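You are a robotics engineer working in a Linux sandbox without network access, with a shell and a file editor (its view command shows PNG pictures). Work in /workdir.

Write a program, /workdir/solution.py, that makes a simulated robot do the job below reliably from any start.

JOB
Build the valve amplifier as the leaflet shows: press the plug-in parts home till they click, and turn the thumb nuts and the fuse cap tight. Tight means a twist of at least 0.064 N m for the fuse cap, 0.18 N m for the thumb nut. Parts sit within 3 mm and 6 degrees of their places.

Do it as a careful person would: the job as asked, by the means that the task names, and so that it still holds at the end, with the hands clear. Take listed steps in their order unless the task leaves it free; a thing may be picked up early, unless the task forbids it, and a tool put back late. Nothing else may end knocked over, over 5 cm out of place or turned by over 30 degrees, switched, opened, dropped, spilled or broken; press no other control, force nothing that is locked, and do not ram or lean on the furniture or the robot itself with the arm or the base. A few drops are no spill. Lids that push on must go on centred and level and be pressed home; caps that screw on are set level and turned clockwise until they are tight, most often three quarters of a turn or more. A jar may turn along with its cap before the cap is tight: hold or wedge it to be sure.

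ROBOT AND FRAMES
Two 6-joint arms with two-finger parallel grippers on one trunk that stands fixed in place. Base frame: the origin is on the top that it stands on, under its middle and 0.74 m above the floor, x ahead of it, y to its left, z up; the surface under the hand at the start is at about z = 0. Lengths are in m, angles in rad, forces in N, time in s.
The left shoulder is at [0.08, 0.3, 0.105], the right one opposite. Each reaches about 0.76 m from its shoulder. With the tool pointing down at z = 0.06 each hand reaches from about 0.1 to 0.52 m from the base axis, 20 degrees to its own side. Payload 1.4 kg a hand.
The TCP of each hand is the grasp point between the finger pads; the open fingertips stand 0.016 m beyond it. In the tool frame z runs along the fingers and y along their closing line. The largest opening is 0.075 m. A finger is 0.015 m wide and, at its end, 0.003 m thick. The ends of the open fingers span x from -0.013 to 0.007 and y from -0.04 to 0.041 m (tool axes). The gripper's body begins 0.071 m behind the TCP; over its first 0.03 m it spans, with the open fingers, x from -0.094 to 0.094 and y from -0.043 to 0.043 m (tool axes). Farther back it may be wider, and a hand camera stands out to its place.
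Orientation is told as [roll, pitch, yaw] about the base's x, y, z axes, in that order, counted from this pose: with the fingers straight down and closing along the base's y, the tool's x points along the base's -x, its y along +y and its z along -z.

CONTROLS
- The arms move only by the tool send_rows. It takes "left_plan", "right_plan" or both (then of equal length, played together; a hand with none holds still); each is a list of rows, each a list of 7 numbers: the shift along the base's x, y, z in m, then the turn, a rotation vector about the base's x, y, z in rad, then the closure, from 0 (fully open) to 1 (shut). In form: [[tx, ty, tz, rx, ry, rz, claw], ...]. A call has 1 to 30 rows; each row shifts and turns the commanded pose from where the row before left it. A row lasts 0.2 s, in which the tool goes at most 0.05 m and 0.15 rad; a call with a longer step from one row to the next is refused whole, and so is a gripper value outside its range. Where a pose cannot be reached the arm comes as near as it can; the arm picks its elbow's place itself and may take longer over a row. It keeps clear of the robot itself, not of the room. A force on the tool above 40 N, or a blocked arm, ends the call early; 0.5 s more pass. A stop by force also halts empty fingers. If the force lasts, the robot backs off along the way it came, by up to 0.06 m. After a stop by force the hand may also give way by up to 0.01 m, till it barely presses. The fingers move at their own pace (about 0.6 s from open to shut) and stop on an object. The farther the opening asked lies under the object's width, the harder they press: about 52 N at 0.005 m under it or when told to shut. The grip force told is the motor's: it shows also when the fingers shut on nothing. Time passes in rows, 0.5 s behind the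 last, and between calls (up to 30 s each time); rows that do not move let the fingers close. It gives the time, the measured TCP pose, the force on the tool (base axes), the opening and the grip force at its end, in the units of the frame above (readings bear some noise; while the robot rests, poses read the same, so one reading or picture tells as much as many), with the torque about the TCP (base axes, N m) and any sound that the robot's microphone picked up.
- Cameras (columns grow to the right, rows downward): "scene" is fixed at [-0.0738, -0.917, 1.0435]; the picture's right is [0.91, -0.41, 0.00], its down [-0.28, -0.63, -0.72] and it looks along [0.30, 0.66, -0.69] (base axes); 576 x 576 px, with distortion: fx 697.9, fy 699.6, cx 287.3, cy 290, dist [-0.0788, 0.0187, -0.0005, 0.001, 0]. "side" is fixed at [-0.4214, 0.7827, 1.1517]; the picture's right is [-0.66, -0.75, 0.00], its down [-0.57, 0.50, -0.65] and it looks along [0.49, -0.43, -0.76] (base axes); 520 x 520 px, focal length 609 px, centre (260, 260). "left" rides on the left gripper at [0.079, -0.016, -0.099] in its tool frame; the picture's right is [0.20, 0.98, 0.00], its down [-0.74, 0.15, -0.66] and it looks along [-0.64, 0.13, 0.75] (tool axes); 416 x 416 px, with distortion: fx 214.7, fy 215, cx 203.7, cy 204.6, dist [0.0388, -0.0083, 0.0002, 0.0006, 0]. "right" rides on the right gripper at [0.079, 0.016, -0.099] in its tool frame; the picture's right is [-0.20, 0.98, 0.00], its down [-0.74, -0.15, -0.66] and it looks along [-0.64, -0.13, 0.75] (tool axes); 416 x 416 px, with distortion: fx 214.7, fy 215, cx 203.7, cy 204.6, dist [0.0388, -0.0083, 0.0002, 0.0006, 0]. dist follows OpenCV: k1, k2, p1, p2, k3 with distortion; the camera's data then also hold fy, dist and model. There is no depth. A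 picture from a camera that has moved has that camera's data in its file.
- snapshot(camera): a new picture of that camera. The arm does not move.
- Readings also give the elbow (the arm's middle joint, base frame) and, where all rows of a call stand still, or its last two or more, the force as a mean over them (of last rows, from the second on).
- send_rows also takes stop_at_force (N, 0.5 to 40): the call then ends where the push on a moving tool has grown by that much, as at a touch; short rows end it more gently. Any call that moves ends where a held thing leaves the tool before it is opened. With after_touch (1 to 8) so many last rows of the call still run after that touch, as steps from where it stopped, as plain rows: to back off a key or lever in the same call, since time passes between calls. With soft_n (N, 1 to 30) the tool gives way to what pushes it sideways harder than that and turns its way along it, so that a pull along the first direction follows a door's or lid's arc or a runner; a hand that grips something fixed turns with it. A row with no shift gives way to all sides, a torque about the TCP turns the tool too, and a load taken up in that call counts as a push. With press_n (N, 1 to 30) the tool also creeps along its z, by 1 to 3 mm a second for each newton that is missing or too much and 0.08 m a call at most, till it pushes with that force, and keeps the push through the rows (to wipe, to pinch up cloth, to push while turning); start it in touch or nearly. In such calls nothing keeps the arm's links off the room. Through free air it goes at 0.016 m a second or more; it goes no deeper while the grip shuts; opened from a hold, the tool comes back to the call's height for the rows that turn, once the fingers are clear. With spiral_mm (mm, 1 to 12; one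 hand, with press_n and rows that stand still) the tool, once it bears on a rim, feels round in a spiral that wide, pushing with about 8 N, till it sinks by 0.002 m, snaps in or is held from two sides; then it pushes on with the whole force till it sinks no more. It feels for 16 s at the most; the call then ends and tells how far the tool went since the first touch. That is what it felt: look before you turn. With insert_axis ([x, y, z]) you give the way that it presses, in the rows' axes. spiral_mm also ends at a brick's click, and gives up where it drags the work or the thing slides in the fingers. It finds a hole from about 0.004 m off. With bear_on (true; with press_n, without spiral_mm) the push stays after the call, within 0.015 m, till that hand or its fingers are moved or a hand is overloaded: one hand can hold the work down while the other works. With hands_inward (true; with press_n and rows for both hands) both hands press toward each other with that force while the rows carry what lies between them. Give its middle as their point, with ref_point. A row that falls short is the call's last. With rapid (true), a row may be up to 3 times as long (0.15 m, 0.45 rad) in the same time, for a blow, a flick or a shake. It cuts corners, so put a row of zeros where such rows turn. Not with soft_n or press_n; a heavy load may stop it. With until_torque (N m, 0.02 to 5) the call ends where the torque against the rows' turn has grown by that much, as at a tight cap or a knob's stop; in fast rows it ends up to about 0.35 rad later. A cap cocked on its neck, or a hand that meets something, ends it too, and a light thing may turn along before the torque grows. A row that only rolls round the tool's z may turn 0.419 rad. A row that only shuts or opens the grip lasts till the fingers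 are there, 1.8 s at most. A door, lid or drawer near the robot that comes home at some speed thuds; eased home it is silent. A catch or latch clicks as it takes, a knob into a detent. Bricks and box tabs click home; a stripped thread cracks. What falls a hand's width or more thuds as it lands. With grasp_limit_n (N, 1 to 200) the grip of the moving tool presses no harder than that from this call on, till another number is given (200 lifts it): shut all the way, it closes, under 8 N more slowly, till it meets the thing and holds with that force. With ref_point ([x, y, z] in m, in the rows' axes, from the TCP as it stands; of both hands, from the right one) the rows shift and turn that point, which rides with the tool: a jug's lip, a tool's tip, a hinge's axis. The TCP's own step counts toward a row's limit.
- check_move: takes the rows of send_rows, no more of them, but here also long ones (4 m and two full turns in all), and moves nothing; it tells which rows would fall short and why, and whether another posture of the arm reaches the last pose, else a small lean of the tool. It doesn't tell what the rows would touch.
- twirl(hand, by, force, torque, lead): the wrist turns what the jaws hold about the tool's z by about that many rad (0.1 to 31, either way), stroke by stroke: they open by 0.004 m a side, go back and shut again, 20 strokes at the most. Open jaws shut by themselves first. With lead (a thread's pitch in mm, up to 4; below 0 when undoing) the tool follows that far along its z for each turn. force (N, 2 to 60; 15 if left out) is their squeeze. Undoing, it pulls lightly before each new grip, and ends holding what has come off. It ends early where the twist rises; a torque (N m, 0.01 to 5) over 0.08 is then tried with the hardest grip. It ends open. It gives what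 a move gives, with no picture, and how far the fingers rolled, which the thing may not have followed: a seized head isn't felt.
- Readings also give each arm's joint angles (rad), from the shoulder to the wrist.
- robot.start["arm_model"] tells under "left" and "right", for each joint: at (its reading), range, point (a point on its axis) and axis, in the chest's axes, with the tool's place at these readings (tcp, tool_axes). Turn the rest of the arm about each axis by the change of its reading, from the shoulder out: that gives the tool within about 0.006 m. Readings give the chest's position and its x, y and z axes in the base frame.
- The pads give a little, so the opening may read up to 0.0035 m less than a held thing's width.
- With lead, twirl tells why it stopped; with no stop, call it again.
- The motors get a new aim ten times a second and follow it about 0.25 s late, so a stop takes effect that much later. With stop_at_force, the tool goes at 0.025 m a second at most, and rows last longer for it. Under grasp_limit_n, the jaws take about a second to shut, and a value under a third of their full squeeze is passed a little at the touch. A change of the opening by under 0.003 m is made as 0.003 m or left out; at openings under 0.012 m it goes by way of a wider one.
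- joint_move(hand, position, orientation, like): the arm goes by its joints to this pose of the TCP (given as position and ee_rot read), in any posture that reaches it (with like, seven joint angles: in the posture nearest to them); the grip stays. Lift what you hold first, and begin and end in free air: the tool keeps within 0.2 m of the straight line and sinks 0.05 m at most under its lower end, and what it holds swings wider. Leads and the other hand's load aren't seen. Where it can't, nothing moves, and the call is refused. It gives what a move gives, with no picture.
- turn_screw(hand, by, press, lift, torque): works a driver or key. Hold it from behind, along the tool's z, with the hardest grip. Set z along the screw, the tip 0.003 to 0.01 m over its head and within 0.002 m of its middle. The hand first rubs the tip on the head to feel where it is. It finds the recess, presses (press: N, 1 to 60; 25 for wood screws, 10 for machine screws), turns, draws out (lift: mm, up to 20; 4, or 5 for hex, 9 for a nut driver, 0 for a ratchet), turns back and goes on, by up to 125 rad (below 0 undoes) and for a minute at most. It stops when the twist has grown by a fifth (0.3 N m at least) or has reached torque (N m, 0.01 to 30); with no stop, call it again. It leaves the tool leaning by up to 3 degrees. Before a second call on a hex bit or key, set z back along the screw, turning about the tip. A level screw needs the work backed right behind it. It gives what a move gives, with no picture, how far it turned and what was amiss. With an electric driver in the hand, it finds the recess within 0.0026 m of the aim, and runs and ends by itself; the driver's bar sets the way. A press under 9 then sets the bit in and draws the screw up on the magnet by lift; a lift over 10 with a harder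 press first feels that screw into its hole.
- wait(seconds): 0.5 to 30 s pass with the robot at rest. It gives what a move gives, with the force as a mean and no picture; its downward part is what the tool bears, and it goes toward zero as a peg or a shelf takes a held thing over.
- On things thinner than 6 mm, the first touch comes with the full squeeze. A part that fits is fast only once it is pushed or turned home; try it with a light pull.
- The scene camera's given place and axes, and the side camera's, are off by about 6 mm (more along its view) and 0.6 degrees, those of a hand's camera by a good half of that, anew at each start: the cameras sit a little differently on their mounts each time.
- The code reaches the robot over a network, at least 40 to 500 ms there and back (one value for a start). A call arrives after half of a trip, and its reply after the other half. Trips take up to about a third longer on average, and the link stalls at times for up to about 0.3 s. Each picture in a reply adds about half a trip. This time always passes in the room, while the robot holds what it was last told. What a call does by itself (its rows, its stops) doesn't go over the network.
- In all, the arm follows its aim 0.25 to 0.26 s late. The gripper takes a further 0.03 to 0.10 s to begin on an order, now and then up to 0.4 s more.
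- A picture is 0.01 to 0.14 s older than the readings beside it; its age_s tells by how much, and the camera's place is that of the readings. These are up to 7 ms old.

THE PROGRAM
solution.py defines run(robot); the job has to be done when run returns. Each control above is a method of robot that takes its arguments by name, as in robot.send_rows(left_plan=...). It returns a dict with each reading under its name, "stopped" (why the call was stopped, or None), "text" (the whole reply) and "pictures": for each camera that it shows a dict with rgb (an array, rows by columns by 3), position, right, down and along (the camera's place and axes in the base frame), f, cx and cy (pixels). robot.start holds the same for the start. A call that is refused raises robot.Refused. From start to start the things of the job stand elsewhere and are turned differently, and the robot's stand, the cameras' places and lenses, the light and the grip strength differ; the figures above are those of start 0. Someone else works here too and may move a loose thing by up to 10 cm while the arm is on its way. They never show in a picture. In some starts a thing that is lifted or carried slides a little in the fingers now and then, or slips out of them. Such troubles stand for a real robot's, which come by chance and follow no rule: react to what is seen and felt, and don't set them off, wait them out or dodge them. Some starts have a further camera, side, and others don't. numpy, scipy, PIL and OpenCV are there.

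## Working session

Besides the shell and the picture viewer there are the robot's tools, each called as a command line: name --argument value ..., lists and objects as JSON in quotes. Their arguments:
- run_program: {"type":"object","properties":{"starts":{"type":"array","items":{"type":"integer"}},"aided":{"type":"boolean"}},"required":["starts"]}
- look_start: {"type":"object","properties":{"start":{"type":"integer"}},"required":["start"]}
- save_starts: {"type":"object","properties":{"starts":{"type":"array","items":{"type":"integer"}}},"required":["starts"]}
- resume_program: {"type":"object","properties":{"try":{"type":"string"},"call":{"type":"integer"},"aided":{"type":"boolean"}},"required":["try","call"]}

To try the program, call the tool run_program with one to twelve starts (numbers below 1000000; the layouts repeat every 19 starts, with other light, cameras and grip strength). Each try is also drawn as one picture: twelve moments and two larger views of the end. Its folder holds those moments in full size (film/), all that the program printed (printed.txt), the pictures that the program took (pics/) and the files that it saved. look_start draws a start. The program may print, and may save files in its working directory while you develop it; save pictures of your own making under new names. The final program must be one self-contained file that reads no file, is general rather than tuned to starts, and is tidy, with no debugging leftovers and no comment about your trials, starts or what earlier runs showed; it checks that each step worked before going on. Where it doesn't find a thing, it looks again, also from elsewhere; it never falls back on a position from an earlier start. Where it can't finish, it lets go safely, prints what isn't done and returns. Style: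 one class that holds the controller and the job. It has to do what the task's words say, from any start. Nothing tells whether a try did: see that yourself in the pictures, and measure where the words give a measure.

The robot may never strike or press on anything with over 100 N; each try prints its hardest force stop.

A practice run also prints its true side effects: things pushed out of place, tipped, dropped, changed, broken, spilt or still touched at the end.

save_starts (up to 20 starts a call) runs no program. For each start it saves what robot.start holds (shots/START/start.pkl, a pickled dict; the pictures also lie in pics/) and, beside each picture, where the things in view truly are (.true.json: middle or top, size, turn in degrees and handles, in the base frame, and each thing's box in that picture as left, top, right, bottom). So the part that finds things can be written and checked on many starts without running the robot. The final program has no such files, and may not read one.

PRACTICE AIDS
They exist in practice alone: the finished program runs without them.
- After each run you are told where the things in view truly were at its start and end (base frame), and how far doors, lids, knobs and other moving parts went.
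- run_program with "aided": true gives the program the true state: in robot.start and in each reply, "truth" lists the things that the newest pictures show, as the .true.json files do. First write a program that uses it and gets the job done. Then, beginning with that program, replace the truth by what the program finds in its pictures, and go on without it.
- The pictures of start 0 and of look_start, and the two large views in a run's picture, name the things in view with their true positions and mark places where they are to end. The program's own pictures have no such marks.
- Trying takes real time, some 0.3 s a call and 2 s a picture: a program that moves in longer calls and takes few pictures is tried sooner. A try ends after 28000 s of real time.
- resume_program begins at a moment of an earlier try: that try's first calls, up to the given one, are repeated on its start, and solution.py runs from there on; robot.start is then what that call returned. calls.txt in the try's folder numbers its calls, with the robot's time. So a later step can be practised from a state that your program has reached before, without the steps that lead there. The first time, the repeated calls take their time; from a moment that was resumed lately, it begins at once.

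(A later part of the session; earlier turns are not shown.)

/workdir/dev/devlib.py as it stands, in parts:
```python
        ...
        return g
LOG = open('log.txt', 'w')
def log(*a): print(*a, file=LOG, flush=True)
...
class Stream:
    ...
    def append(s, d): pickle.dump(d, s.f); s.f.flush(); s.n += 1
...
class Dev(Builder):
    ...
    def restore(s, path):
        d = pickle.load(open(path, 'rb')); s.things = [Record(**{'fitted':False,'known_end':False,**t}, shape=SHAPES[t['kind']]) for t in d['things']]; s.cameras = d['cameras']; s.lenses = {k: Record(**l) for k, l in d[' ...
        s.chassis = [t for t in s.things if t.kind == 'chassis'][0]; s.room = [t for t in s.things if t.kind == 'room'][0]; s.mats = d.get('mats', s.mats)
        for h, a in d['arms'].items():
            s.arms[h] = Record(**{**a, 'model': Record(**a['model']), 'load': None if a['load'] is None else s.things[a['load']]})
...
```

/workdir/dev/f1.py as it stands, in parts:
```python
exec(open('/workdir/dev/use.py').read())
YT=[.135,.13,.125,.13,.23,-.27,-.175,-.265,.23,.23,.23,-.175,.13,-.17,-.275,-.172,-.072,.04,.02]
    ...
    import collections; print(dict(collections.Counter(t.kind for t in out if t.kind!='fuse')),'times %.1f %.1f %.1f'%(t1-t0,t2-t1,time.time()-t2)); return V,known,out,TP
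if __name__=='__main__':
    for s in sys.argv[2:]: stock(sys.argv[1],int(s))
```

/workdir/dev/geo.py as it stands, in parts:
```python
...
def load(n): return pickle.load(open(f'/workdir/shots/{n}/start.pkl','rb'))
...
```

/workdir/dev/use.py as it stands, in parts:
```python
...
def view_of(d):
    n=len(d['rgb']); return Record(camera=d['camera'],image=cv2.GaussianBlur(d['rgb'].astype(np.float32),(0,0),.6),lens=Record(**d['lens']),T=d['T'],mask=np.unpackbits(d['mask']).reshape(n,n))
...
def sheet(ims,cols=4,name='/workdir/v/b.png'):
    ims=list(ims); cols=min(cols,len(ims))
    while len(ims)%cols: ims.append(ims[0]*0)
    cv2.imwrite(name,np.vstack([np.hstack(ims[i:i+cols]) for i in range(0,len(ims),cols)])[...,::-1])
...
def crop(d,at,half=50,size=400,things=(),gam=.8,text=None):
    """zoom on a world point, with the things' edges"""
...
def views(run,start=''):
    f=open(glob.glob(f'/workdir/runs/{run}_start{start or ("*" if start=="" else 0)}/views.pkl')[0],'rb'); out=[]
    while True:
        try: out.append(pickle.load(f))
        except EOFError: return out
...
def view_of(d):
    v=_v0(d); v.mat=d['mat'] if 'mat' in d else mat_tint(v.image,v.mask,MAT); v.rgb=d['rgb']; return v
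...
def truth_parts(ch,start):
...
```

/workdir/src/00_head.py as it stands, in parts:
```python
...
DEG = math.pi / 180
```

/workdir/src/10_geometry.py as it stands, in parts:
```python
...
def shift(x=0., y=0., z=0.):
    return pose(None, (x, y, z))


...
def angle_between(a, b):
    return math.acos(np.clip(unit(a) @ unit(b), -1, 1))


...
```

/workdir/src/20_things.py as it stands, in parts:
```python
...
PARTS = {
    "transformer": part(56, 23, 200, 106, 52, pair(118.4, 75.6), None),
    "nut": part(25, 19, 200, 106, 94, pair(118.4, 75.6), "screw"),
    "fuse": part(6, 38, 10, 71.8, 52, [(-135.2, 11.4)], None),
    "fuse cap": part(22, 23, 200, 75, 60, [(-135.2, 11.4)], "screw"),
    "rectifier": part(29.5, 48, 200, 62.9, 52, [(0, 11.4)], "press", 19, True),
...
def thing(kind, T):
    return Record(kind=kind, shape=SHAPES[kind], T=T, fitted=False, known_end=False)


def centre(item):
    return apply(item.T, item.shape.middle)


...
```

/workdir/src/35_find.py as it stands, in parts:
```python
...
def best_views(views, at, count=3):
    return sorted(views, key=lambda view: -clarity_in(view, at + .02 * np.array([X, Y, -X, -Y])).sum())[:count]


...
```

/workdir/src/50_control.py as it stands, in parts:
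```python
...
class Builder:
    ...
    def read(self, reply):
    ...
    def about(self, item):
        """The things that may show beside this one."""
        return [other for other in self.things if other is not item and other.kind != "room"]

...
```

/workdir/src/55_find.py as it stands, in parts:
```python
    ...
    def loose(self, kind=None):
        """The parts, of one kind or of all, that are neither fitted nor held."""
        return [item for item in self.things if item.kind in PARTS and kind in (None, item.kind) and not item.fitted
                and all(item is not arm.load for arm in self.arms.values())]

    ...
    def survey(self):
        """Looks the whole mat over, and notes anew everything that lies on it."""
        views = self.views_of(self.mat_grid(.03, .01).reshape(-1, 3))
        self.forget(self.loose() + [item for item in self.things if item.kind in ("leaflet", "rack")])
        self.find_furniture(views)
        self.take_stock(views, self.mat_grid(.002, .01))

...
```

run_program --starts '[29,30,31,32,33,34,35,36,37,43,44,45]'

```text
start 29: the program ran to its end; ended at 428 s after 155 calls; force stops 0; side effects: none; picture: runs/022_start29/film.png
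truly, at the start (base frame, m): amplifier chassis middle [0.373, 0.24, 0.055], turned -179.0 degrees; ceramic fuse middle [0.366, 0.437, 0.024], turned -80.0 degrees; output transformer middle [0.374, 0.058, 0.021], turned 72.0 degrees; output transformer middle [0.471, -0.052, 0.021], turned -125.0 degrees; valve guard middle [0.337, -0.215, 0.017], turned -3.0 degrees; rectifier valve middle [0.28, 0.559, 0.015], turned 163.0 degrees; fuse cap middle [0.257, 0.007, 0.012], turned 103.0 degrees; input valve middle [0.058, 0.638, 0.011], turned -47.0 degrees; output valve middle [0.255, 0.63, 0.011], turned 174.0 degrees; screening can middle [0.348, 0.687, 0.013], turned 81.0 degrees; capacitor middle [0.514, 0.589, 0.018], turned 55.0 degrees; fluted knob middle [0.36, -0.135, 0.01], turned -139.0 degrees; thumb nut middle [0.161, 0.223, 0.007], turned 59.0 degrees; thumb nut middle [0.356, -0.019, 0.007], turned 105.0 degrees; input valve middle [0.201, 0.461, 0.011], turned 159.0 degrees; output valve middle [0.152, 0.357, 0.011], turned -157.0 degrees
truly, at the end (base frame, m): amplifier chassis middle [0.373, 0.24, 0.055], turned -179.0 degrees; ceramic fuse middle [0.366, 0.437, 0.024], turned -80.0 degrees; output transformer middle [0.374, 0.058, 0.021], turned 72.0 degrees; output transformer middle [0.471, -0.052, 0.021], turned -125.0 degrees; valve guard middle [0.337, -0.215, 0.017], turned -3.0 degrees; rectifier valve middle [0.28, 0.559, 0.015], turned 163.0 degrees; fuse cap middle [0.257, 0.007, 0.012], turned 103.0 degrees; input valve middle [0.058, 0.638, 0.011], turned -47.0 degrees; output valve middle [0.255, 0.63, 0.011], turned 174.0 degrees; screening can middle [0.348, 0.687, 0.013], turned 81.0 degrees; capacitor middle [0.514,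 0.589, 0.018], turned 55.0 degrees; fluted knob middle [0.36, -0.135, 0.01], turned -139.0 degrees; thumb nut middle [0.161, 0.223, 0.007], turned 59.0 degrees; thumb nut middle [0.356, -0.019, 0.007], turned 105.0 degrees; input valve middle [0.201, 0.461, 0.011], turned 159.0 degrees; output valve middle [0.152, 0.357, 0.011], turned -157.0 degrees
20 {}
wall 270 cpu 22 calls 155 pics 73

start 30: the program ran to its end; ended at 348 s after 156 calls; force stops 0; side effects: none; picture: runs/022_start30/film.png
truly, at the start (base frame, m): amplifier chassis middle [0.32, -0.17, 0.055], turned -90.0 degrees; output transformer middle [0.495, -0.313, 0.021], turned -116.0 degrees; output transformer middle [0.498, -0.471, 0.021], turned 79.0 degrees; valve guard middle [0.362, -0.61, 0.017], turned 0.0 degrees; rectifier valve middle [0.575, 0.074, 0.015], turned -117.0 degrees; fuse cap middle [0.163, -0.339, 0.012], turned -119.0 degrees; input valve middle [0.142, 0.279, 0.011], turned -14.0 degrees; output valve middle [0.476, 0.159, 0.011], turned -135.0 degrees; screening can middle [0.124, 0.024, 0.013], turned 107.0 degrees; capacitor middle [0.567, 0.144, 0.018], turned 153.0 degrees; fluted knob middle [0.355, -0.383, 0.01], turned -49.0 degrees; thumb nut middle [0.481, -0.098, 0.007], turned 152.0 degrees; thumb nut middle [0.284, -0.426, 0.007], turned 130.0 degrees; input valve middle [0.141, -0.086, 0.011], turned 93.0 degrees; output valve middle [0.475, 0.296, 0.011], turned 180.0 degrees; screening can middle [0.394, 0.267, 0.013], turned -53.0 degrees
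truly, at the end (base frame, m): amplifier chassis middle [0.32, -0.17, 0.055], turned -90.0 degrees; output transformer middle [0.495, -0.313, 0.021], turned -116.0 degrees; output transformer middle [0.498, -0.471, 0.021], turned 79.0 degrees; valve guard middle [0.362, -0.61, 0.017], turned 0.0 degrees; rectifier valve middle [0.575, 0.074, 0.015], turned -117.0 degrees; fuse cap middle [0.163, -0.339, 0.012], turned -119.0 degrees; input valve middle [0.142, 0.279, 0.011], turned -14.0 degrees; output valve middle [0.476, 0.159, 0.011], turned -135.0 degrees; screening can middle [0.124, 0.024, 0.013], turned 107.0 degrees; capacitor middle [0.567, 0.144, 0.018], turned 153.0 degrees; fluted knob middle [0.355, -0.383, 0.01], turned -49.0 degrees; thumb nut middle [0.481, -0.098, 0.007], turned 152.0 degrees; thumb nut middle [0.284, -0.426, 0.007], turned 130.0 degrees; input valve middle [0.141, -0.086, 0.011], turned 93.0 degrees; output valve middle [0.475, 0.296, 0.011], turned 180.0 degrees; screening can middle [0.394, 0.267, 0.013], turned -53.0 degrees
21 {'can': 3}
wall 260 cpu 24 calls 156 pics 71

start 31: the program ran to its end; ended at 356 s after 146 calls; force stops 0; side effects: none; picture: runs/022_start31/film.png
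truly, at the start (base frame, m): amplifier chassis middle [0.325, 0.156, 0.055], turned -171.0 degrees; ceramic fuse middle [0.326, 0.37, 0.024], turned -96.0 degrees; output transformer middle [0.416, -0.124, 0.021], turned -58.0 degrees; output transformer middle [0.301, -0.165, 0.021], turned -135.0 degrees; valve guard middle [0.382, -0.292, 0.017], turned 4.0 degrees; rectifier valve middle [0.038, 0.444, 0.015], turned 72.0 degrees; fuse cap middle [0.226, -0.045, 0.012], turned -122.0 degrees; input valve middle [0.494, 0.348, 0.011], turned 131.0 degrees; output valve middle [0.25, 0.456, 0.011], turned 1.0 degrees; screening can middle [0.177, 0.416, 0.013], turned -80.0 degrees; capacitor middle [0.557, 0.5, 0.018], turned 68.0 degrees; fluted knob middle [0.211, -0.206, 0.01], turned -158.0 degrees; thumb nut middle [0.458, -0.036, 0.007], turned -87.0 degrees; thumb nut middle [0.117, -0.185, 0.007], turned 30.0 degrees; input valve middle [0.056, 0.5, 0.011], turned 144.0 degrees; output valve middle [0.387, 0.625, 0.011], turned 53.0 degrees
truly, at the end (base frame, m): amplifier chassis middle [0.325, 0.156, 0.055], turned -171.0 degrees; ceramic fuse middle [0.326, 0.37, 0.024], turned -96.0 degrees; output transformer middle [0.416, -0.124, 0.021], turned -58.0 degrees; output transformer middle [0.301, -0.165, 0.021], turned -135.0 degrees; valve guard middle [0.382, -0.292, 0.017], turned 4.0 degrees; rectifier valve middle [0.038, 0.444, 0.015], turned 72.0 degrees; fuse cap middle [0.226, -0.045, 0.012], turned -122.0 degrees; input valve middle [0.494, 0.348, 0.011], turned 131.0 degrees; output valve middle [0.25, 0.456, 0.011], turned 1.0 degrees; screening can middle [0.177, 0.416, 0.013], turned -80.0 degrees; capacitor middle [0.557,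 0.5, 0.018], turned 68.0 degrees; fluted knob middle [0.211, -0.206, 0.01], turned -158.0 degrees; thumb nut middle [0.458, -0.036, 0.007], turned -87.0 degrees; thumb nut middle [0.117, -0.185, 0.007], turned 30.0 degrees; input valve middle [0.056, 0.5, 0.011], turned 144.0 degrees; output valve middle [0.387, 0.625, 0.011], turned 53.0 degrees
21 {'nut': 3, 'rectifier': 0, 'input valve': 4, 'output valve': 4, 'can': 1}
wall 257 cpu 24 calls 146 pics 69

start 32: the program ran to its end; ended at 321 s after 147 calls; force stops 0; side effects: none; picture: runs/022_start32/film.png
truly, at the start (base frame, m): amplifier chassis middle [0.32, -0.17, 0.055], turned -90.0 degrees; output transformer middle [0.37, -0.403, 0.021], turned -117.0 degrees; output transformer middle [0.516, -0.449, 0.021], turned -100.0 degrees; valve guard middle [0.383, -0.638, 0.017], turned -14.0 degrees; rectifier valve middle [0.509, -0.124, 0.015], turned 78.0 degrees; fuse cap middle [0.5, -0.295, 0.012], turned -66.0 degrees; input valve middle [0.533, 0.283, 0.011], turned 173.0 degrees; output valve middle [0.468, 0.088, 0.011], turned -41.0 degrees; screening can middle [0.167, 0.245, 0.013], turned -46.0 degrees; capacitor middle [0.514, -0.019, 0.018], turned 131.0 degrees; fluted knob middle [0.394, -0.481, 0.01], turned -105.0 degrees; thumb nut middle [0.518, -0.213, 0.007], turned -61.0 degrees; thumb nut middle [0.152, -0.55, 0.007], turned -13.0 degrees; input valve middle [0.472, 0.22, 0.011], turned -33.0 degrees; output valve middle [0.105, 0.143, 0.011], turned 107.0 degrees; screening can middle [0.236, 0.045, 0.013], turned -72.0 degrees
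truly, at the end (base frame, m): amplifier chassis middle [0.32, -0.17, 0.055], turned -90.0 degrees; output transformer middle [0.37, -0.403, 0.021], turned -117.0 degrees; output transformer middle [0.516, -0.449, 0.021], turned -100.0 degrees; valve guard middle [0.383, -0.638, 0.017], turned -14.0 degrees; rectifier valve middle [0.509, -0.124, 0.015], turned 78.0 degrees; fuse cap middle [0.5, -0.295, 0.012], turned -66.0 degrees; input valve middle [0.533, 0.283, 0.011], turned 173.0 degrees; output valve middle [0.468, 0.088, 0.011], turned -41.0 degrees; screening can middle [0.167, 0.245, 0.013], turned -46.0 degrees; capacitor middle [0.514, -0.019, 0.018], turned 131.0 degrees; fluted knob middle [0.394, -0.481, 0.01], turned -105.0 degrees; thumb nut middle [0.518, -0.213, 0.007], turned -61.0 degrees; thumb nut middle [0.152, -0.55, 0.007], turned -13.0 degrees; input valve middle [0.472, 0.22, 0.011], turned -33.0 degrees; output valve middle [0.105, 0.143, 0.011], turned 107.0 degrees; screening can middle [0.236, 0.045, 0.013], turned -72.0 degrees
21 {'transformer': 3, 'nut': 3, 'knob': 3}
wall 245 cpu 24 calls 147 pics 69

start 33: the program ran to its end; ended at 360 s after 158 calls; force stops 0; side effects: none; picture: runs/022_start33/film.png
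truly, at the start (base frame, m): amplifier chassis middle [0.306, -0.265, 0.055], turned -90.0 degrees; ceramic fuse middle [0.318, -0.031, 0.024], turned -95.0 degrees; output transformer middle [0.442, -0.517, 0.021], turned -173.0 degrees; output transformer middle [0.596, -0.587, 0.021], turned -100.0 degrees; valve guard middle [0.389, -0.741, 0.017], turned -25.0 degrees; rectifier valve middle [0.548, -0.006, 0.015], turned -87.0 degrees; fuse cap middle [0.216, -0.62, 0.012], turned 78.0 degrees; input valve middle [0.234, 0.109, 0.011], turned -1.0 degrees; output valve middle [0.291, 0.193, 0.011], turned 36.0 degrees; screening can middle [0.16, -0.055, 0.013], turned 47.0 degrees; capacitor middle [0.531, 0.103, 0.018], turned 58.0 degrees; fluted knob middle [0.251, -0.468, 0.01], turned 68.0 degrees; thumb nut middle [0.498, -0.17, 0.007], turned 136.0 degrees; thumb nut middle [0.466, -0.299, 0.007], turned -11.0 degrees; input valve middle [0.071, -0.142, 0.011], turned 132.0 degrees; output valve middle [0.179, 0.047, 0.011], turned 156.0 degrees
truly, at the end (base frame, m): amplifier chassis middle [0.306, -0.265, 0.055], turned -90.0 degrees; ceramic fuse middle [0.318, -0.031, 0.024], turned -95.0 degrees; output transformer middle [0.442, -0.517, 0.021], turned -173.0 degrees; output transformer middle [0.596, -0.587, 0.021], turned -100.0 degrees; valve guard middle [0.389, -0.741, 0.017], turned -25.0 degrees; rectifier valve middle [0.548, -0.006, 0.015], turned -87.0 degrees; fuse cap middle [0.216, -0.62, 0.012], turned 78.0 degrees; input valve middle [0.234, 0.109, 0.011], turned -1.0 degrees; output valve middle [0.291, 0.193, 0.011], turned 36.0 degrees; screening can middle [0.16, -0.055, 0.013], turned 47.0 degrees; capacitor middle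 [0.531, 0.103, 0.018], turned 58.0 degrees; fluted knob middle [0.251, -0.468, 0.01], turned 68.0 degrees; thumb nut middle [0.498, -0.17, 0.007], turned 136.0 degrees; thumb nut middle [0.466, -0.299, 0.007], turned -11.0 degrees; input valve middle [0.071, -0.142, 0.011], turned 132.0 degrees; output valve middle [0.179, 0.047, 0.011], turned 156.0 degrees
21 {'transformer': 3}
wall 257 cpu 25 calls 158 pics 71

start 34: the program ran to its end; ended at 390 s after 156 calls; force stops 0; side effects: none; picture: runs/022_start34/film.png
truly, at the start (base frame, m): amplifier chassis middle [0.379, -0.145, 0.055], turned -91.0 degrees; output transformer middle [0.42, -0.403, 0.021], turned 135.0 degrees; output transformer middle [0.617, -0.461, 0.021], turned -126.0 degrees; valve guard middle [0.421, -0.598, 0.017], turned -11.0 degrees; rectifier valve middle [0.441, 0.096, 0.015], turned 91.0 degrees; fuse cap middle [0.501, -0.34, 0.012], turned 4.0 degrees; input valve middle [0.225, -0.031, 0.011], turned 23.0 degrees; output valve middle [0.118, 0.006, 0.011], turned -51.0 degrees; screening can middle [0.505, 0.094, 0.013], turned -161.0 degrees; capacitor middle [0.525, 0.164, 0.018], turned 147.0 degrees; fluted knob middle [0.496, -0.488, 0.01], turned 53.0 degrees; thumb nut middle [0.261, -0.416, 0.007], turned -8.0 degrees; thumb nut middle [0.138, -0.482, 0.007], turned 137.0 degrees; input valve middle [0.216, -0.105, 0.011], turned 95.0 degrees; output valve middle [0.238, 0.296, 0.011], turned -108.0 degrees; screening can middle [0.271, 0.156, 0.013], turned 62.0 degrees
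truly, at the end (base frame, m): amplifier chassis middle [0.379, -0.145, 0.055], turned -91.0 degrees; ceramic fuse middle [0.335, 0.078, 0.024], turned -89.0 degrees; output transformer middle [0.42, -0.403, 0.021], turned 135.0 degrees; output transformer middle [0.617, -0.461, 0.021], turned -126.0 degrees; valve guard middle [0.421, -0.598, 0.017], turned -11.0 degrees; rectifier valve middle [0.441, 0.096, 0.015], turned 91.0 degrees; fuse cap middle [0.501, -0.34, 0.012], turned 4.0 degrees; input valve middle [0.225, -0.031, 0.011], turned 23.0 degrees; output valve middle [0.118, 0.006, 0.011], turned -51.0 degrees; screening can middle [0.505, 0.094, 0.013], turned -161.0 degrees; capacitor middle [0.525, 0.164, 0.018], turned 147.0 degrees; fluted knob middle [0.496, -0.488, 0.01], turned 53.0 degrees; thumb nut middle [0.261, -0.416, 0.007], turned -8.0 degrees; thumb nut middle [0.138, -0.482, 0.007], turned 137.0 degrees; input valve middle [0.216, -0.105, 0.011], turned 95.0 degrees; output valve middle [0.238, 0.296, 0.011], turned -108.0 degrees
20 {}
wall 272 cpu 24 calls 156 pics 71

start 35: the program ran to its end; ended at 337 s after 143 calls; force stops 0; side effects: none; picture: runs/022_start35/film.png
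truly, at the start (base frame, m): amplifier chassis middle [0.32, -0.07, 0.055], turned -90.0 degrees; output transformer middle [0.49, -0.052, 0.021], turned 141.0 degrees; output transformer middle [0.357, -0.348, 0.021], turned -149.0 degrees; valve guard middle [0.299, -0.487, 0.017], turned -2.0 degrees; rectifier valve middle [0.563, 0.187, 0.015], turned 36.0 degrees; fuse cap middle [0.473, -0.336, 0.012], turned -5.0 degrees; input valve middle [0.286, 0.122, 0.011], turned -26.0 degrees; output valve middle [0.506, 0.06, 0.011], turned -174.0 degrees; screening can middle [0.085, 0.066, 0.013], turned 81.0 degrees; capacitor middle [0.547, 0.323, 0.018], turned 151.0 degrees; fluted knob middle [0.46, -0.554, 0.01], turned 18.0 degrees; thumb nut middle [0.436, -0.41, 0.007], turned -96.0 degrees; thumb nut middle [0.529, -0.34, 0.007], turned 152.0 degrees; input valve middle [0.443, 0.329, 0.011], turned 43.0 degrees; output valve middle [0.163, 0.283, 0.011], turned 133.0 degrees; screening can middle [0.255, 0.249, 0.013], turned -44.0 degrees
truly, at the end (base frame, m): amplifier chassis middle [0.32, -0.07, 0.055], turned -90.0 degrees; output transformer middle [0.49, -0.052, 0.021], turned 141.0 degrees; output transformer middle [0.357, -0.348, 0.021], turned -149.0 degrees; valve guard middle [0.299, -0.487, 0.017], turned -2.0 degrees; rectifier valve middle [0.563, 0.187, 0.015], turned 36.0 degrees; fuse cap middle [0.473, -0.336, 0.012], turned -5.0 degrees; input valve middle [0.286, 0.122, 0.011], turned -26.0 degrees; output valve middle [0.506, 0.06, 0.011], turned -174.0 degrees; screening can middle [0.085, 0.066, 0.013], turned 81.0 degrees; capacitor middle [0.547, 0.323, 0.018], turned 151.0 degrees; fluted knob middle [0.46, -0.554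, 0.01], turned 18.0 degrees; thumb nut middle [0.436, -0.41, 0.007], turned -96.0 degrees; thumb nut middle [0.529, -0.34, 0.007], turned 152.0 degrees; input valve middle [0.443, 0.329, 0.011], turned 43.0 degrees; output valve middle [0.163, 0.283, 0.011], turned 133.0 degrees; screening can middle [0.255, 0.249, 0.013], turned -44.0 degrees
21 {'rectifier': 2, 'input valve': 1, 'output valve': 3}
output valve no camera gets a close view
wall 246 cpu 23 calls 143 pics 67

start 36: the program ran to its end; ended at 320 s after 149 calls; force stops 0; side effects: none; picture: runs/022_start36/film.png
truly, at the start (base frame, m): amplifier chassis middle [0.258, 0.012, 0.055], turned 71.0 degrees; ceramic fuse middle [0.314, 0.263, 0.024], turned -92.0 degrees; output transformer middle [0.478, -0.167, 0.021], turned -94.0 degrees; output transformer middle [0.631, -0.297, 0.021], turned -142.0 degrees; valve guard middle [0.462, -0.42, 0.017], turned 0.0 degrees; rectifier valve middle [0.434, 0.248, 0.015], turned 56.0 degrees; fuse cap middle [0.248, -0.392, 0.012], turned 100.0 degrees; input valve middle [0.208, 0.474, 0.011], turned 82.0 degrees; output valve middle [0.613, 0.435, 0.011], turned -174.0 degrees; screening can middle [0.184, 0.265, 0.013], turned -168.0 degrees; capacitor middle [0.191, 0.399, 0.018], turned 117.0 degrees; fluted knob middle [0.208, -0.237, 0.01], turned 10.0 degrees; thumb nut middle [0.436, -0.235, 0.007], turned 172.0 degrees; thumb nut middle [0.294, -0.229, 0.007], turned -26.0 degrees; input valve middle [0.335, 0.534, 0.011], turned 25.0 degrees; output valve middle [0.384, 0.451, 0.011], turned -89.0 degrees
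truly, at the end (base frame, m): amplifier chassis middle [0.258, 0.012, 0.055], turned 71.0 degrees; ceramic fuse middle [0.314, 0.263, 0.024], turned -92.0 degrees; output transformer middle [0.478, -0.167, 0.021], turned -94.0 degrees; output transformer middle [0.631, -0.297, 0.021], turned -142.0 degrees; valve guard middle [0.462, -0.42, 0.017], turned 0.0 degrees; rectifier valve middle [0.434, 0.248, 0.015], turned 56.0 degrees; fuse cap middle [0.248, -0.392, 0.012], turned 100.0 degrees; input valve middle [0.208, 0.474, 0.011], turned 82.0 degrees; output valve middle [0.613, 0.435, 0.011], turned -174.0 degrees; screening can middle [0.184, 0.265, 0.013], turned -168.0 degrees; capacitor middle [0.191, 0.399, 0.018], turned 117.0 degrees; fluted knob middle [0.208, -0.237, 0.01], turned 10.0 degrees; thumb nut middle [0.436, -0.235, 0.007], turned 172.0 degrees; thumb nut middle [0.294, -0.229, 0.007], turned -26.0 degrees; input valve middle [0.335, 0.534, 0.011], turned 25.0 degrees; output valve middle [0.384, 0.451, 0.011], turned -89.0 degrees
20 {}
wall 241 cpu 24 calls 149 pics 71

start 37: the program ran to its end; ended at 367 s after 149 calls; force stops 0; side effects: none; picture: runs/022_start37/film.png
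truly, at the start (base frame, m): amplifier chassis middle [0.311, 0.03, 0.055], turned -89.0 degrees; ceramic fuse middle [0.32, 0.28, 0.024], turned -90.0 degrees; output transformer middle [0.273, -0.291, 0.021], turned 126.0 degrees; output transformer middle [0.576, -0.305, 0.021], turned 153.0 degrees; valve guard middle [0.342, -0.403, 0.017], turned 0.0 degrees; rectifier valve middle [0.519, 0.06, 0.015], turned 89.0 degrees; fuse cap middle [0.453, -0.174, 0.012], turned -170.0 degrees; input valve middle [0.243, 0.27, 0.011], turned -17.0 degrees; output valve middle [0.438, 0.511, 0.011], turned 16.0 degrees; screening can middle [0.143, 0.479, 0.013], turned -168.0 degrees; capacitor middle [0.157, 0.338, 0.018], turned 138.0 degrees; fluted knob middle [0.306, -0.497, 0.01], turned 60.0 degrees; thumb nut middle [0.489, -0.248, 0.007], turned 38.0 degrees; thumb nut middle [0.409, -0.19, 0.007], turned -79.0 degrees; input valve middle [0.225, 0.409, 0.011], turned 121.0 degrees; output valve middle [0.317, 0.533, 0.011], turned 134.0 degrees
truly, at the end (base frame, m): amplifier chassis middle [0.311, 0.03, 0.055], turned -89.0 degrees; output transformer middle [0.273, -0.291, 0.021], turned 126.0 degrees; output transformer middle [0.576, -0.305, 0.021], turned 153.0 degrees; valve guard middle [0.342, -0.403, 0.017], turned 0.0 degrees; rectifier valve middle [0.519, 0.06, 0.015], turned 89.0 degrees; fuse cap middle [0.453, -0.174, 0.012], turned -170.0 degrees; input valve middle [0.243, 0.27, 0.011], turned -17.0 degrees; output valve middle [0.438, 0.511, 0.011], turned 16.0 degrees; screening can middle [0.143, 0.479, 0.013], turned -168.0 degrees; capacitor middle [0.157, 0.338, 0.018], turned 138.0 degrees; fluted knob middle [0.306, -0.497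, 0.01], turned 60.0 degrees; thumb nut middle [0.489, -0.248, 0.007], turned 38.0 degrees; thumb nut middle [0.409, -0.19, 0.007], turned -79.0 degrees; input valve middle [0.225, 0.409, 0.011], turned 121.0 degrees; output valve middle [0.317, 0.533, 0.011], turned 134.0 degrees; screening can middle [0.502, 0.258, 0.013], turned 98.0 degrees
20 {}
wall 252 cpu 24 calls 149 pics 70

start 43: the program ran to its end; ended at 369 s after 160 calls; force stops 0; side effects: none; picture: runs/022_start43/film.png
truly, at the start (base frame, m): amplifier chassis middle [0.328, -0.287, 0.055], turned -91.0 degrees; output transformer middle [0.435, -0.553, 0.021], turned 167.0 degrees; output transformer middle [0.588, -0.588, 0.021], turned 84.0 degrees; valve guard middle [0.363, -0.699, 0.017], turned -4.0 degrees; rectifier valve middle [0.191, 0.167, 0.015], turned -71.0 degrees; fuse cap middle [0.397, -0.486, 0.012], turned -144.0 degrees; input valve middle [0.183, 0.008, 0.011], turned -96.0 degrees; output valve middle [0.072, -0.125, 0.011], turned 143.0 degrees; screening can middle [0.469, 0.077, 0.013], turned -70.0 degrees; capacitor middle [0.568, 0.089, 0.018], turned -55.0 degrees; fluted knob middle [0.512, -0.442, 0.01], turned -170.0 degrees; thumb nut middle [0.37, -0.599, 0.007], turned -7.0 degrees; thumb nut middle [0.121, -0.48, 0.007], turned 160.0 degrees; input valve middle [0.223, 0.056, 0.011], turned -96.0 degrees; output valve middle [0.489, -0.269, 0.011], turned 2.0 degrees; screening can middle [0.48, 0.183, 0.013], turned 101.0 degrees
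truly, at the end (base frame, m): amplifier chassis middle [0.328, -0.287, 0.055], turned -91.0 degrees; output transformer middle [0.435, -0.553, 0.021], turned 167.0 degrees; output transformer middle [0.588, -0.588, 0.021], turned 84.0 degrees; valve guard middle [0.363, -0.699, 0.017], turned -4.0 degrees; rectifier valve middle [0.191, 0.167, 0.015], turned -71.0 degrees; fuse cap middle [0.397, -0.486, 0.012], turned -144.0 degrees; input valve middle [0.183, 0.008, 0.011], turned -96.0 degrees; output valve middle [0.072, -0.125, 0.011], turned 143.0 degrees; screening can middle [0.469, 0.077, 0.013], turned -70.0 degrees; capacitor middle [0.568, 0.089, 0.018], turned -55.0 degrees; fluted knob middle [0.512, -0.442, 0.01], turned -170.0 degrees; thumb nut middle [0.37, -0.599, 0.007], turned -7.0 degrees; thumb nut middle [0.121, -0.48, 0.007], turned 160.0 degrees; input valve middle [0.223, 0.056, 0.011], turned -96.0 degrees; output valve middle [0.489, -0.269, 0.011], turned 2.0 degrees; screening can middle [0.458, 0.279, 0.013], turned -169.0 degrees
21 {'nut': 3, 'input valve': 3, 'knob': 3}
wall 255 cpu 24 calls 160 pics 72

start 44: the program ran to its end; ended at 349 s after 144 calls; force stops 0; side effects: none; picture: runs/022_start44/film.png
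truly, at the start (base frame, m): amplifier chassis middle [0.32, -0.17, 0.055], turned -90.0 degrees; output transformer middle [0.412, -0.41, 0.021], turned -72.0 degrees; output transformer middle [0.603, -0.467, 0.021], turned -4.0 degrees; valve guard middle [0.406, -0.603, 0.017], turned -7.0 degrees; rectifier valve middle [0.543, 0.209, 0.015], turned 98.0 degrees; fuse cap middle [0.102, -0.445, 0.012], turned 92.0 degrees; input valve middle [0.491, -0.04, 0.011], turned 75.0 degrees; output valve middle [0.41, 0.032, 0.011], turned -41.0 degrees; screening can middle [0.469, 0.155, 0.013], turned -177.0 degrees; capacitor middle [0.287, 0.287, 0.018], turned 158.0 degrees; fluted knob middle [0.143, -0.399, 0.01], turned -134.0 degrees; thumb nut middle [0.517, -0.229, 0.007], turned -9.0 degrees; thumb nut middle [0.205, -0.626, 0.007], turned -10.0 degrees; input valve middle [0.113, -0.056, 0.011], turned -100.0 degrees; output valve middle [0.181, 0.086, 0.011], turned -107.0 degrees; screening can middle [0.504, 0.056, 0.013], turned -99.0 degrees
truly, at the end (base frame, m): amplifier chassis middle [0.32, -0.17, 0.055], turned -90.0 degrees; ceramic fuse middle [0.32, 0.08, 0.024], turned -90.0 degrees; output transformer middle [0.412, -0.41, 0.021], turned -72.0 degrees; output transformer middle [0.603, -0.467, 0.021], turned -4.0 degrees; valve guard middle [0.406, -0.603, 0.017], turned -7.0 degrees; rectifier valve middle [0.543, 0.209, 0.015], turned 98.0 degrees; fuse cap middle [0.102, -0.445, 0.012], turned 92.0 degrees; input valve middle [0.491, -0.04, 0.011], turned 75.0 degrees; output valve middle [0.41, 0.032, 0.011], turned -41.0 degrees; screening can middle [0.469, 0.155, 0.013], turned -177.0 degrees; capacitor middle [0.287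, 0.287, 0.018], turned 158.0 degrees; fluted knob middle [0.143, -0.399, 0.01], turned -134.0 degrees; thumb nut middle [0.517, -0.229, 0.007], turned -9.0 degrees; thumb nut middle [0.205, -0.626, 0.007], turned -10.0 degrees; input valve middle [0.113, -0.056, 0.011], turned -100.0 degrees; output valve middle [0.181, 0.086, 0.011], turned -107.0 degrees
20 {'nut': 3, 'knob': 3}
wall 250 cpu 23 calls 144 pics 66

start 45: the program ran to its end; ended at 354 s after 152 calls; force stops 0; side effects: none; picture: runs/022_start45/film.png
truly, at the start (base frame, m): amplifier chassis middle [0.299, -0.259, 0.055], turned -93.0 degrees; output transformer middle [0.136, -0.602, 0.021], turned -179.0 degrees; output transformer middle [0.489, -0.608, 0.021], turned 8.0 degrees; valve guard middle [0.342, -0.699, 0.017], turned 4.0 degrees; rectifier valve middle [0.259, -0.024, 0.015], turned -116.0 degrees; fuse cap middle [0.3, -0.494, 0.012], turned -34.0 degrees; input valve middle [0.207, 0.173, 0.011], turned 5.0 degrees; output valve middle [0.438, -0.011, 0.011], turned -2.0 degrees; screening can middle [0.489, 0.093, 0.013], turned -27.0 degrees; capacitor middle [0.348, 0.229, 0.018], turned 93.0 degrees; fluted knob middle [0.111, -0.468, 0.01], turned -7.0 degrees; thumb nut middle [0.532, -0.427, 0.007], turned 146.0 degrees; thumb nut middle [0.478, -0.436, 0.007], turned -81.0 degrees; input valve middle [0.478, -0.204, 0.011], turned -104.0 degrees; output valve middle [0.59, 0.099, 0.011], turned -28.0 degrees; screening can middle [0.496, 0.183, 0.013], turned 30.0 degrees
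truly, at the end (base frame, m): amplifier chassis middle [0.299, -0.259, 0.055], turned -93.0 degrees; ceramic fuse middle [0.32, -0.022, 0.024], turned -89.0 degrees; output transformer middle [0.136, -0.602, 0.021], turned -179.0 degrees; output transformer middle [0.489, -0.608, 0.021], turned 8.0 degrees; valve guard middle [0.342, -0.699, 0.017], turned 4.0 degrees; rectifier valve middle [0.259, -0.024, 0.015], turned -116.0 degrees; fuse cap middle [0.3, -0.494, 0.012], turned -34.0 degrees; input valve middle [0.207, 0.173, 0.011], turned 5.0 degrees; output valve middle [0.438, -0.011, 0.011], turned -2.0 degrees; screening can middle [0.489, 0.093, 0.013], turned -27.0 degrees; capacitor middle [0.348, 0.229, 0.018], turned 93.0 degrees; fluted knob middle [0.111, -0.468, 0.01], turned -7.0 degrees; thumb nut middle [0.532, -0.427, 0.007], turned 146.0 degrees; thumb nut middle [0.478, -0.436, 0.007], turned -81.0 degrees; input valve middle [0.478, -0.204, 0.011], turned -104.0 degrees; output valve middle [0.59, 0.099, 0.011], turned -28.0 degrees
20 {}
wall 247 cpu 23 calls 152 pics 69
```

```bash
cd /workdir; cat > dev/f3.py <<'E'
# replays the survey offline: f3.py run starts...
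exec(open('/workdir/dev/use.py').read())
exec(open('/workdir/dev/devlib.py').read().replace("LOG = open('log.txt', 'w')","LOG=open('/dev/null','w')"))
import collections
def builder(run,s,name='cal'):
    b=Dev.__new__(Dev); b.arms={}; b.mats={}; b.random=np.random.default_rng(0); b.restore(f'/workdir/runs/{run}_start{s}/state_{name}.pkl')
    if run=='021':
        b.room.T=shift(y=[.135,.13,.125,.13,.23,-.27,-.175,-.265,.23,.23][s-19]); b.things.append(thing('stand',np.eye(4)))
    return b
def replay(run,s):
    b=builder(run,s); D=[d for d in views(run,s) if d['tag']=='survey']; V=[view_of(d) for d in D]; b.views_of=lambda spots:V; b.survey()
    TP=truth_parts(b.chassis,s); c=collections.Counter(t.kind for t in b.loose()); bad=[]; off={k:c[k] for k in PARTS if c[k]!={'nut':4}.get(k,len(PARTS[k].places))}
    for t in TP:
        it=min(b.loose(),key=lambda u:np.linalg.norm(centre(u)-centre(t))); d=np.linalg.norm(centre(it)-centre(t))
        a=angle_between(it.T[:3,2],t.T[:3,2])/DEG
        if it.kind!=t.kind or d>.008 or min(a,180-a)>10: bad.append((centre(t),f'{s} {t.kind}>{it.kind} {d*1e3:.0f} {a:.0f}'))
    for it in b.loose():
        if it.kind in off and off[it.kind]>len(PARTS[it.kind].places) and min(np.linalg.norm(centre(it)-centre(t)) for t in TP)>.015: bad.append((centre(it),f'{s} extra {it.kind} {getattr(it,"gain",0):.0f}'))
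    print(s,off,[x[1] for x in bad],flush=True); ims=[]
    for at,text in bad:
        v=best_views(V,at)[0]; ims.append(crop(D[[id(x) for x in V].index(id(v))],at,55,260,[t for t in b.about(None) if np.linalg.norm(centre(t)-at)<.3],text=text))
    return ims
if __name__=='__main__':
    ims=[]
    for a in sys.argv[2:]: ims+=replay('021' if int(a)<29 else '022',int(a))
    pickle.dump(ims,open(sys.argv[1],'wb'))
E
cat > dev/f3.sh <<'E'
cd /workdir; A=(); B=(); i=0; for s in "$@"; do if (( i%2 )); then B+=($s); else A+=($s); fi; i=$((i+1)); done
python3 dev/f3.py /tmp/i1 "${A[@]}" > /tmp/o1 & python3 dev/f3.py /tmp/i2 "${B[@]}" > /tmp/o2; wait; cat /tmp/o1 /tmp/o2 | sed "s/'//g"
python3 -c "
exec(open('dev/use.py').read())
I=pickle.load(open('/tmp/i1','rb'))+pickle.load(open('/tmp/i2','rb'))
sheet(I or [np.zeros((50,50,3),np.uint8)],6)"
E
bash dev/f3.sh 30 31 32 33 35 43 44 29
```

```text
30 {can: 3} [30 extra can 2931]
32 {transformer: 3, nut: 3, knob: 3} [32 extra transformer 4737, 32 extra knob 958, 32 extra knob 1125, 32 extra nut 1683]
35 {rectifier: 2, input valve: 1, output valve: 3} [35 input valve>output valve 4 174, 35 extra rectifier 3072]
44 {nut: 3, knob: 3} [44 extra knob 1556, 44 extra knob 765, 44 extra nut 1429]
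31 {nut: 3, rectifier: 0, input valve: 4, output valve: 4, can: 1} [31 rectifier>output valve 10 89, 31 can>can 23 112, 31 capacitor>capacitor 1 11, 31 nut>input valve 28 0, 31 can>can 20 11, 31 extra output valve 1609, 31 extra nut 1583, 31 extra nut 1612, 31 extra nut 1637, 31 extra input valve 530, 31 extra input valve 69]
33 {transformer: 3} [33 extra transformer 2924]
43 {nut: 3, input valve: 3, knob: 3} [43 nut>knob 4 0, 43 extra knob 1609, 43 extra nut 864, 43 extra nut 1691, 43 extra input valve 148]
29 {} [29 rectifier>rectifier 2 80]
```

```bash
cd /workdir && ls && wc -l src/* dev/* && cat build.sh
```

```text
build.sh
dev
lg.sh
pics
runs
shots
solution.py
src
start0
v
      13 src/00_head.py
     169 src/10_geometry.py
     162 src/20_things.py
     238 src/30_vision.py
     178 src/35_find.py
     197 src/40_plan.py
     280 src/50_control.py
     109 src/55_find.py
     174 src/60_handle.py
      32 dev/ba0.py
      27 dev/ba1.py
      21 dev/ba2.py
       0 dev/cal16.pkl
       3 dev/cal17.pkl
       0 dev/cal18.pkl
      70 dev/devlib.py
      22 dev/e1.py
      31 dev/e2.py
      60 dev/e3.py
      22 dev/f1.py
      26 dev/f2.py
      26 dev/f3.py
       6 dev/f3.sh
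      19 dev/geo.py
      46 dev/hull.py
  160812 dev/hullv.pkl
      44 dev/kin1.py
      58 dev/kin2.py
      33 dev/kin3.py
      41 dev/kin4.py
      70 dev/lib0.py
      42 dev/mock.py
       9 dev/mosaic.py
       1 dev/occ.npy
      18 dev/poses18.pkl
      56 dev/poses18b.pkl
      11 dev/sheet.py
      11 dev/t1.py
      15 dev/t2.py
      17 dev/t3.py
      12 dev/t4.py
      43 dev/use.py
      84 dev/views.pkl
     108 dev/vis0.py
       9 dev/x1.py
      15 dev/x10.py
      22 dev/x2.py
      17 dev/x3.py
      24 dev/x4.py
      14 dev/x5.py
      17 dev/x6.py
      32 dev/x7.py
      11 dev/x8.py
      12 dev/x9.py
      93 dev/xlib.py
      15 dev/zoom.py
  163697 total
#!/bin/bash
# usage: build.sh [experiment files]
cd /workdir
if [ -z "$1" ]; then cat src/*.py > solution.py; else cat src/*.py dev/devlib.py "$@" > solution.py; fi
python3 -c "import ast;ast.parse(open('/workdir/solution.py').read())" && wc -l solution.py
```

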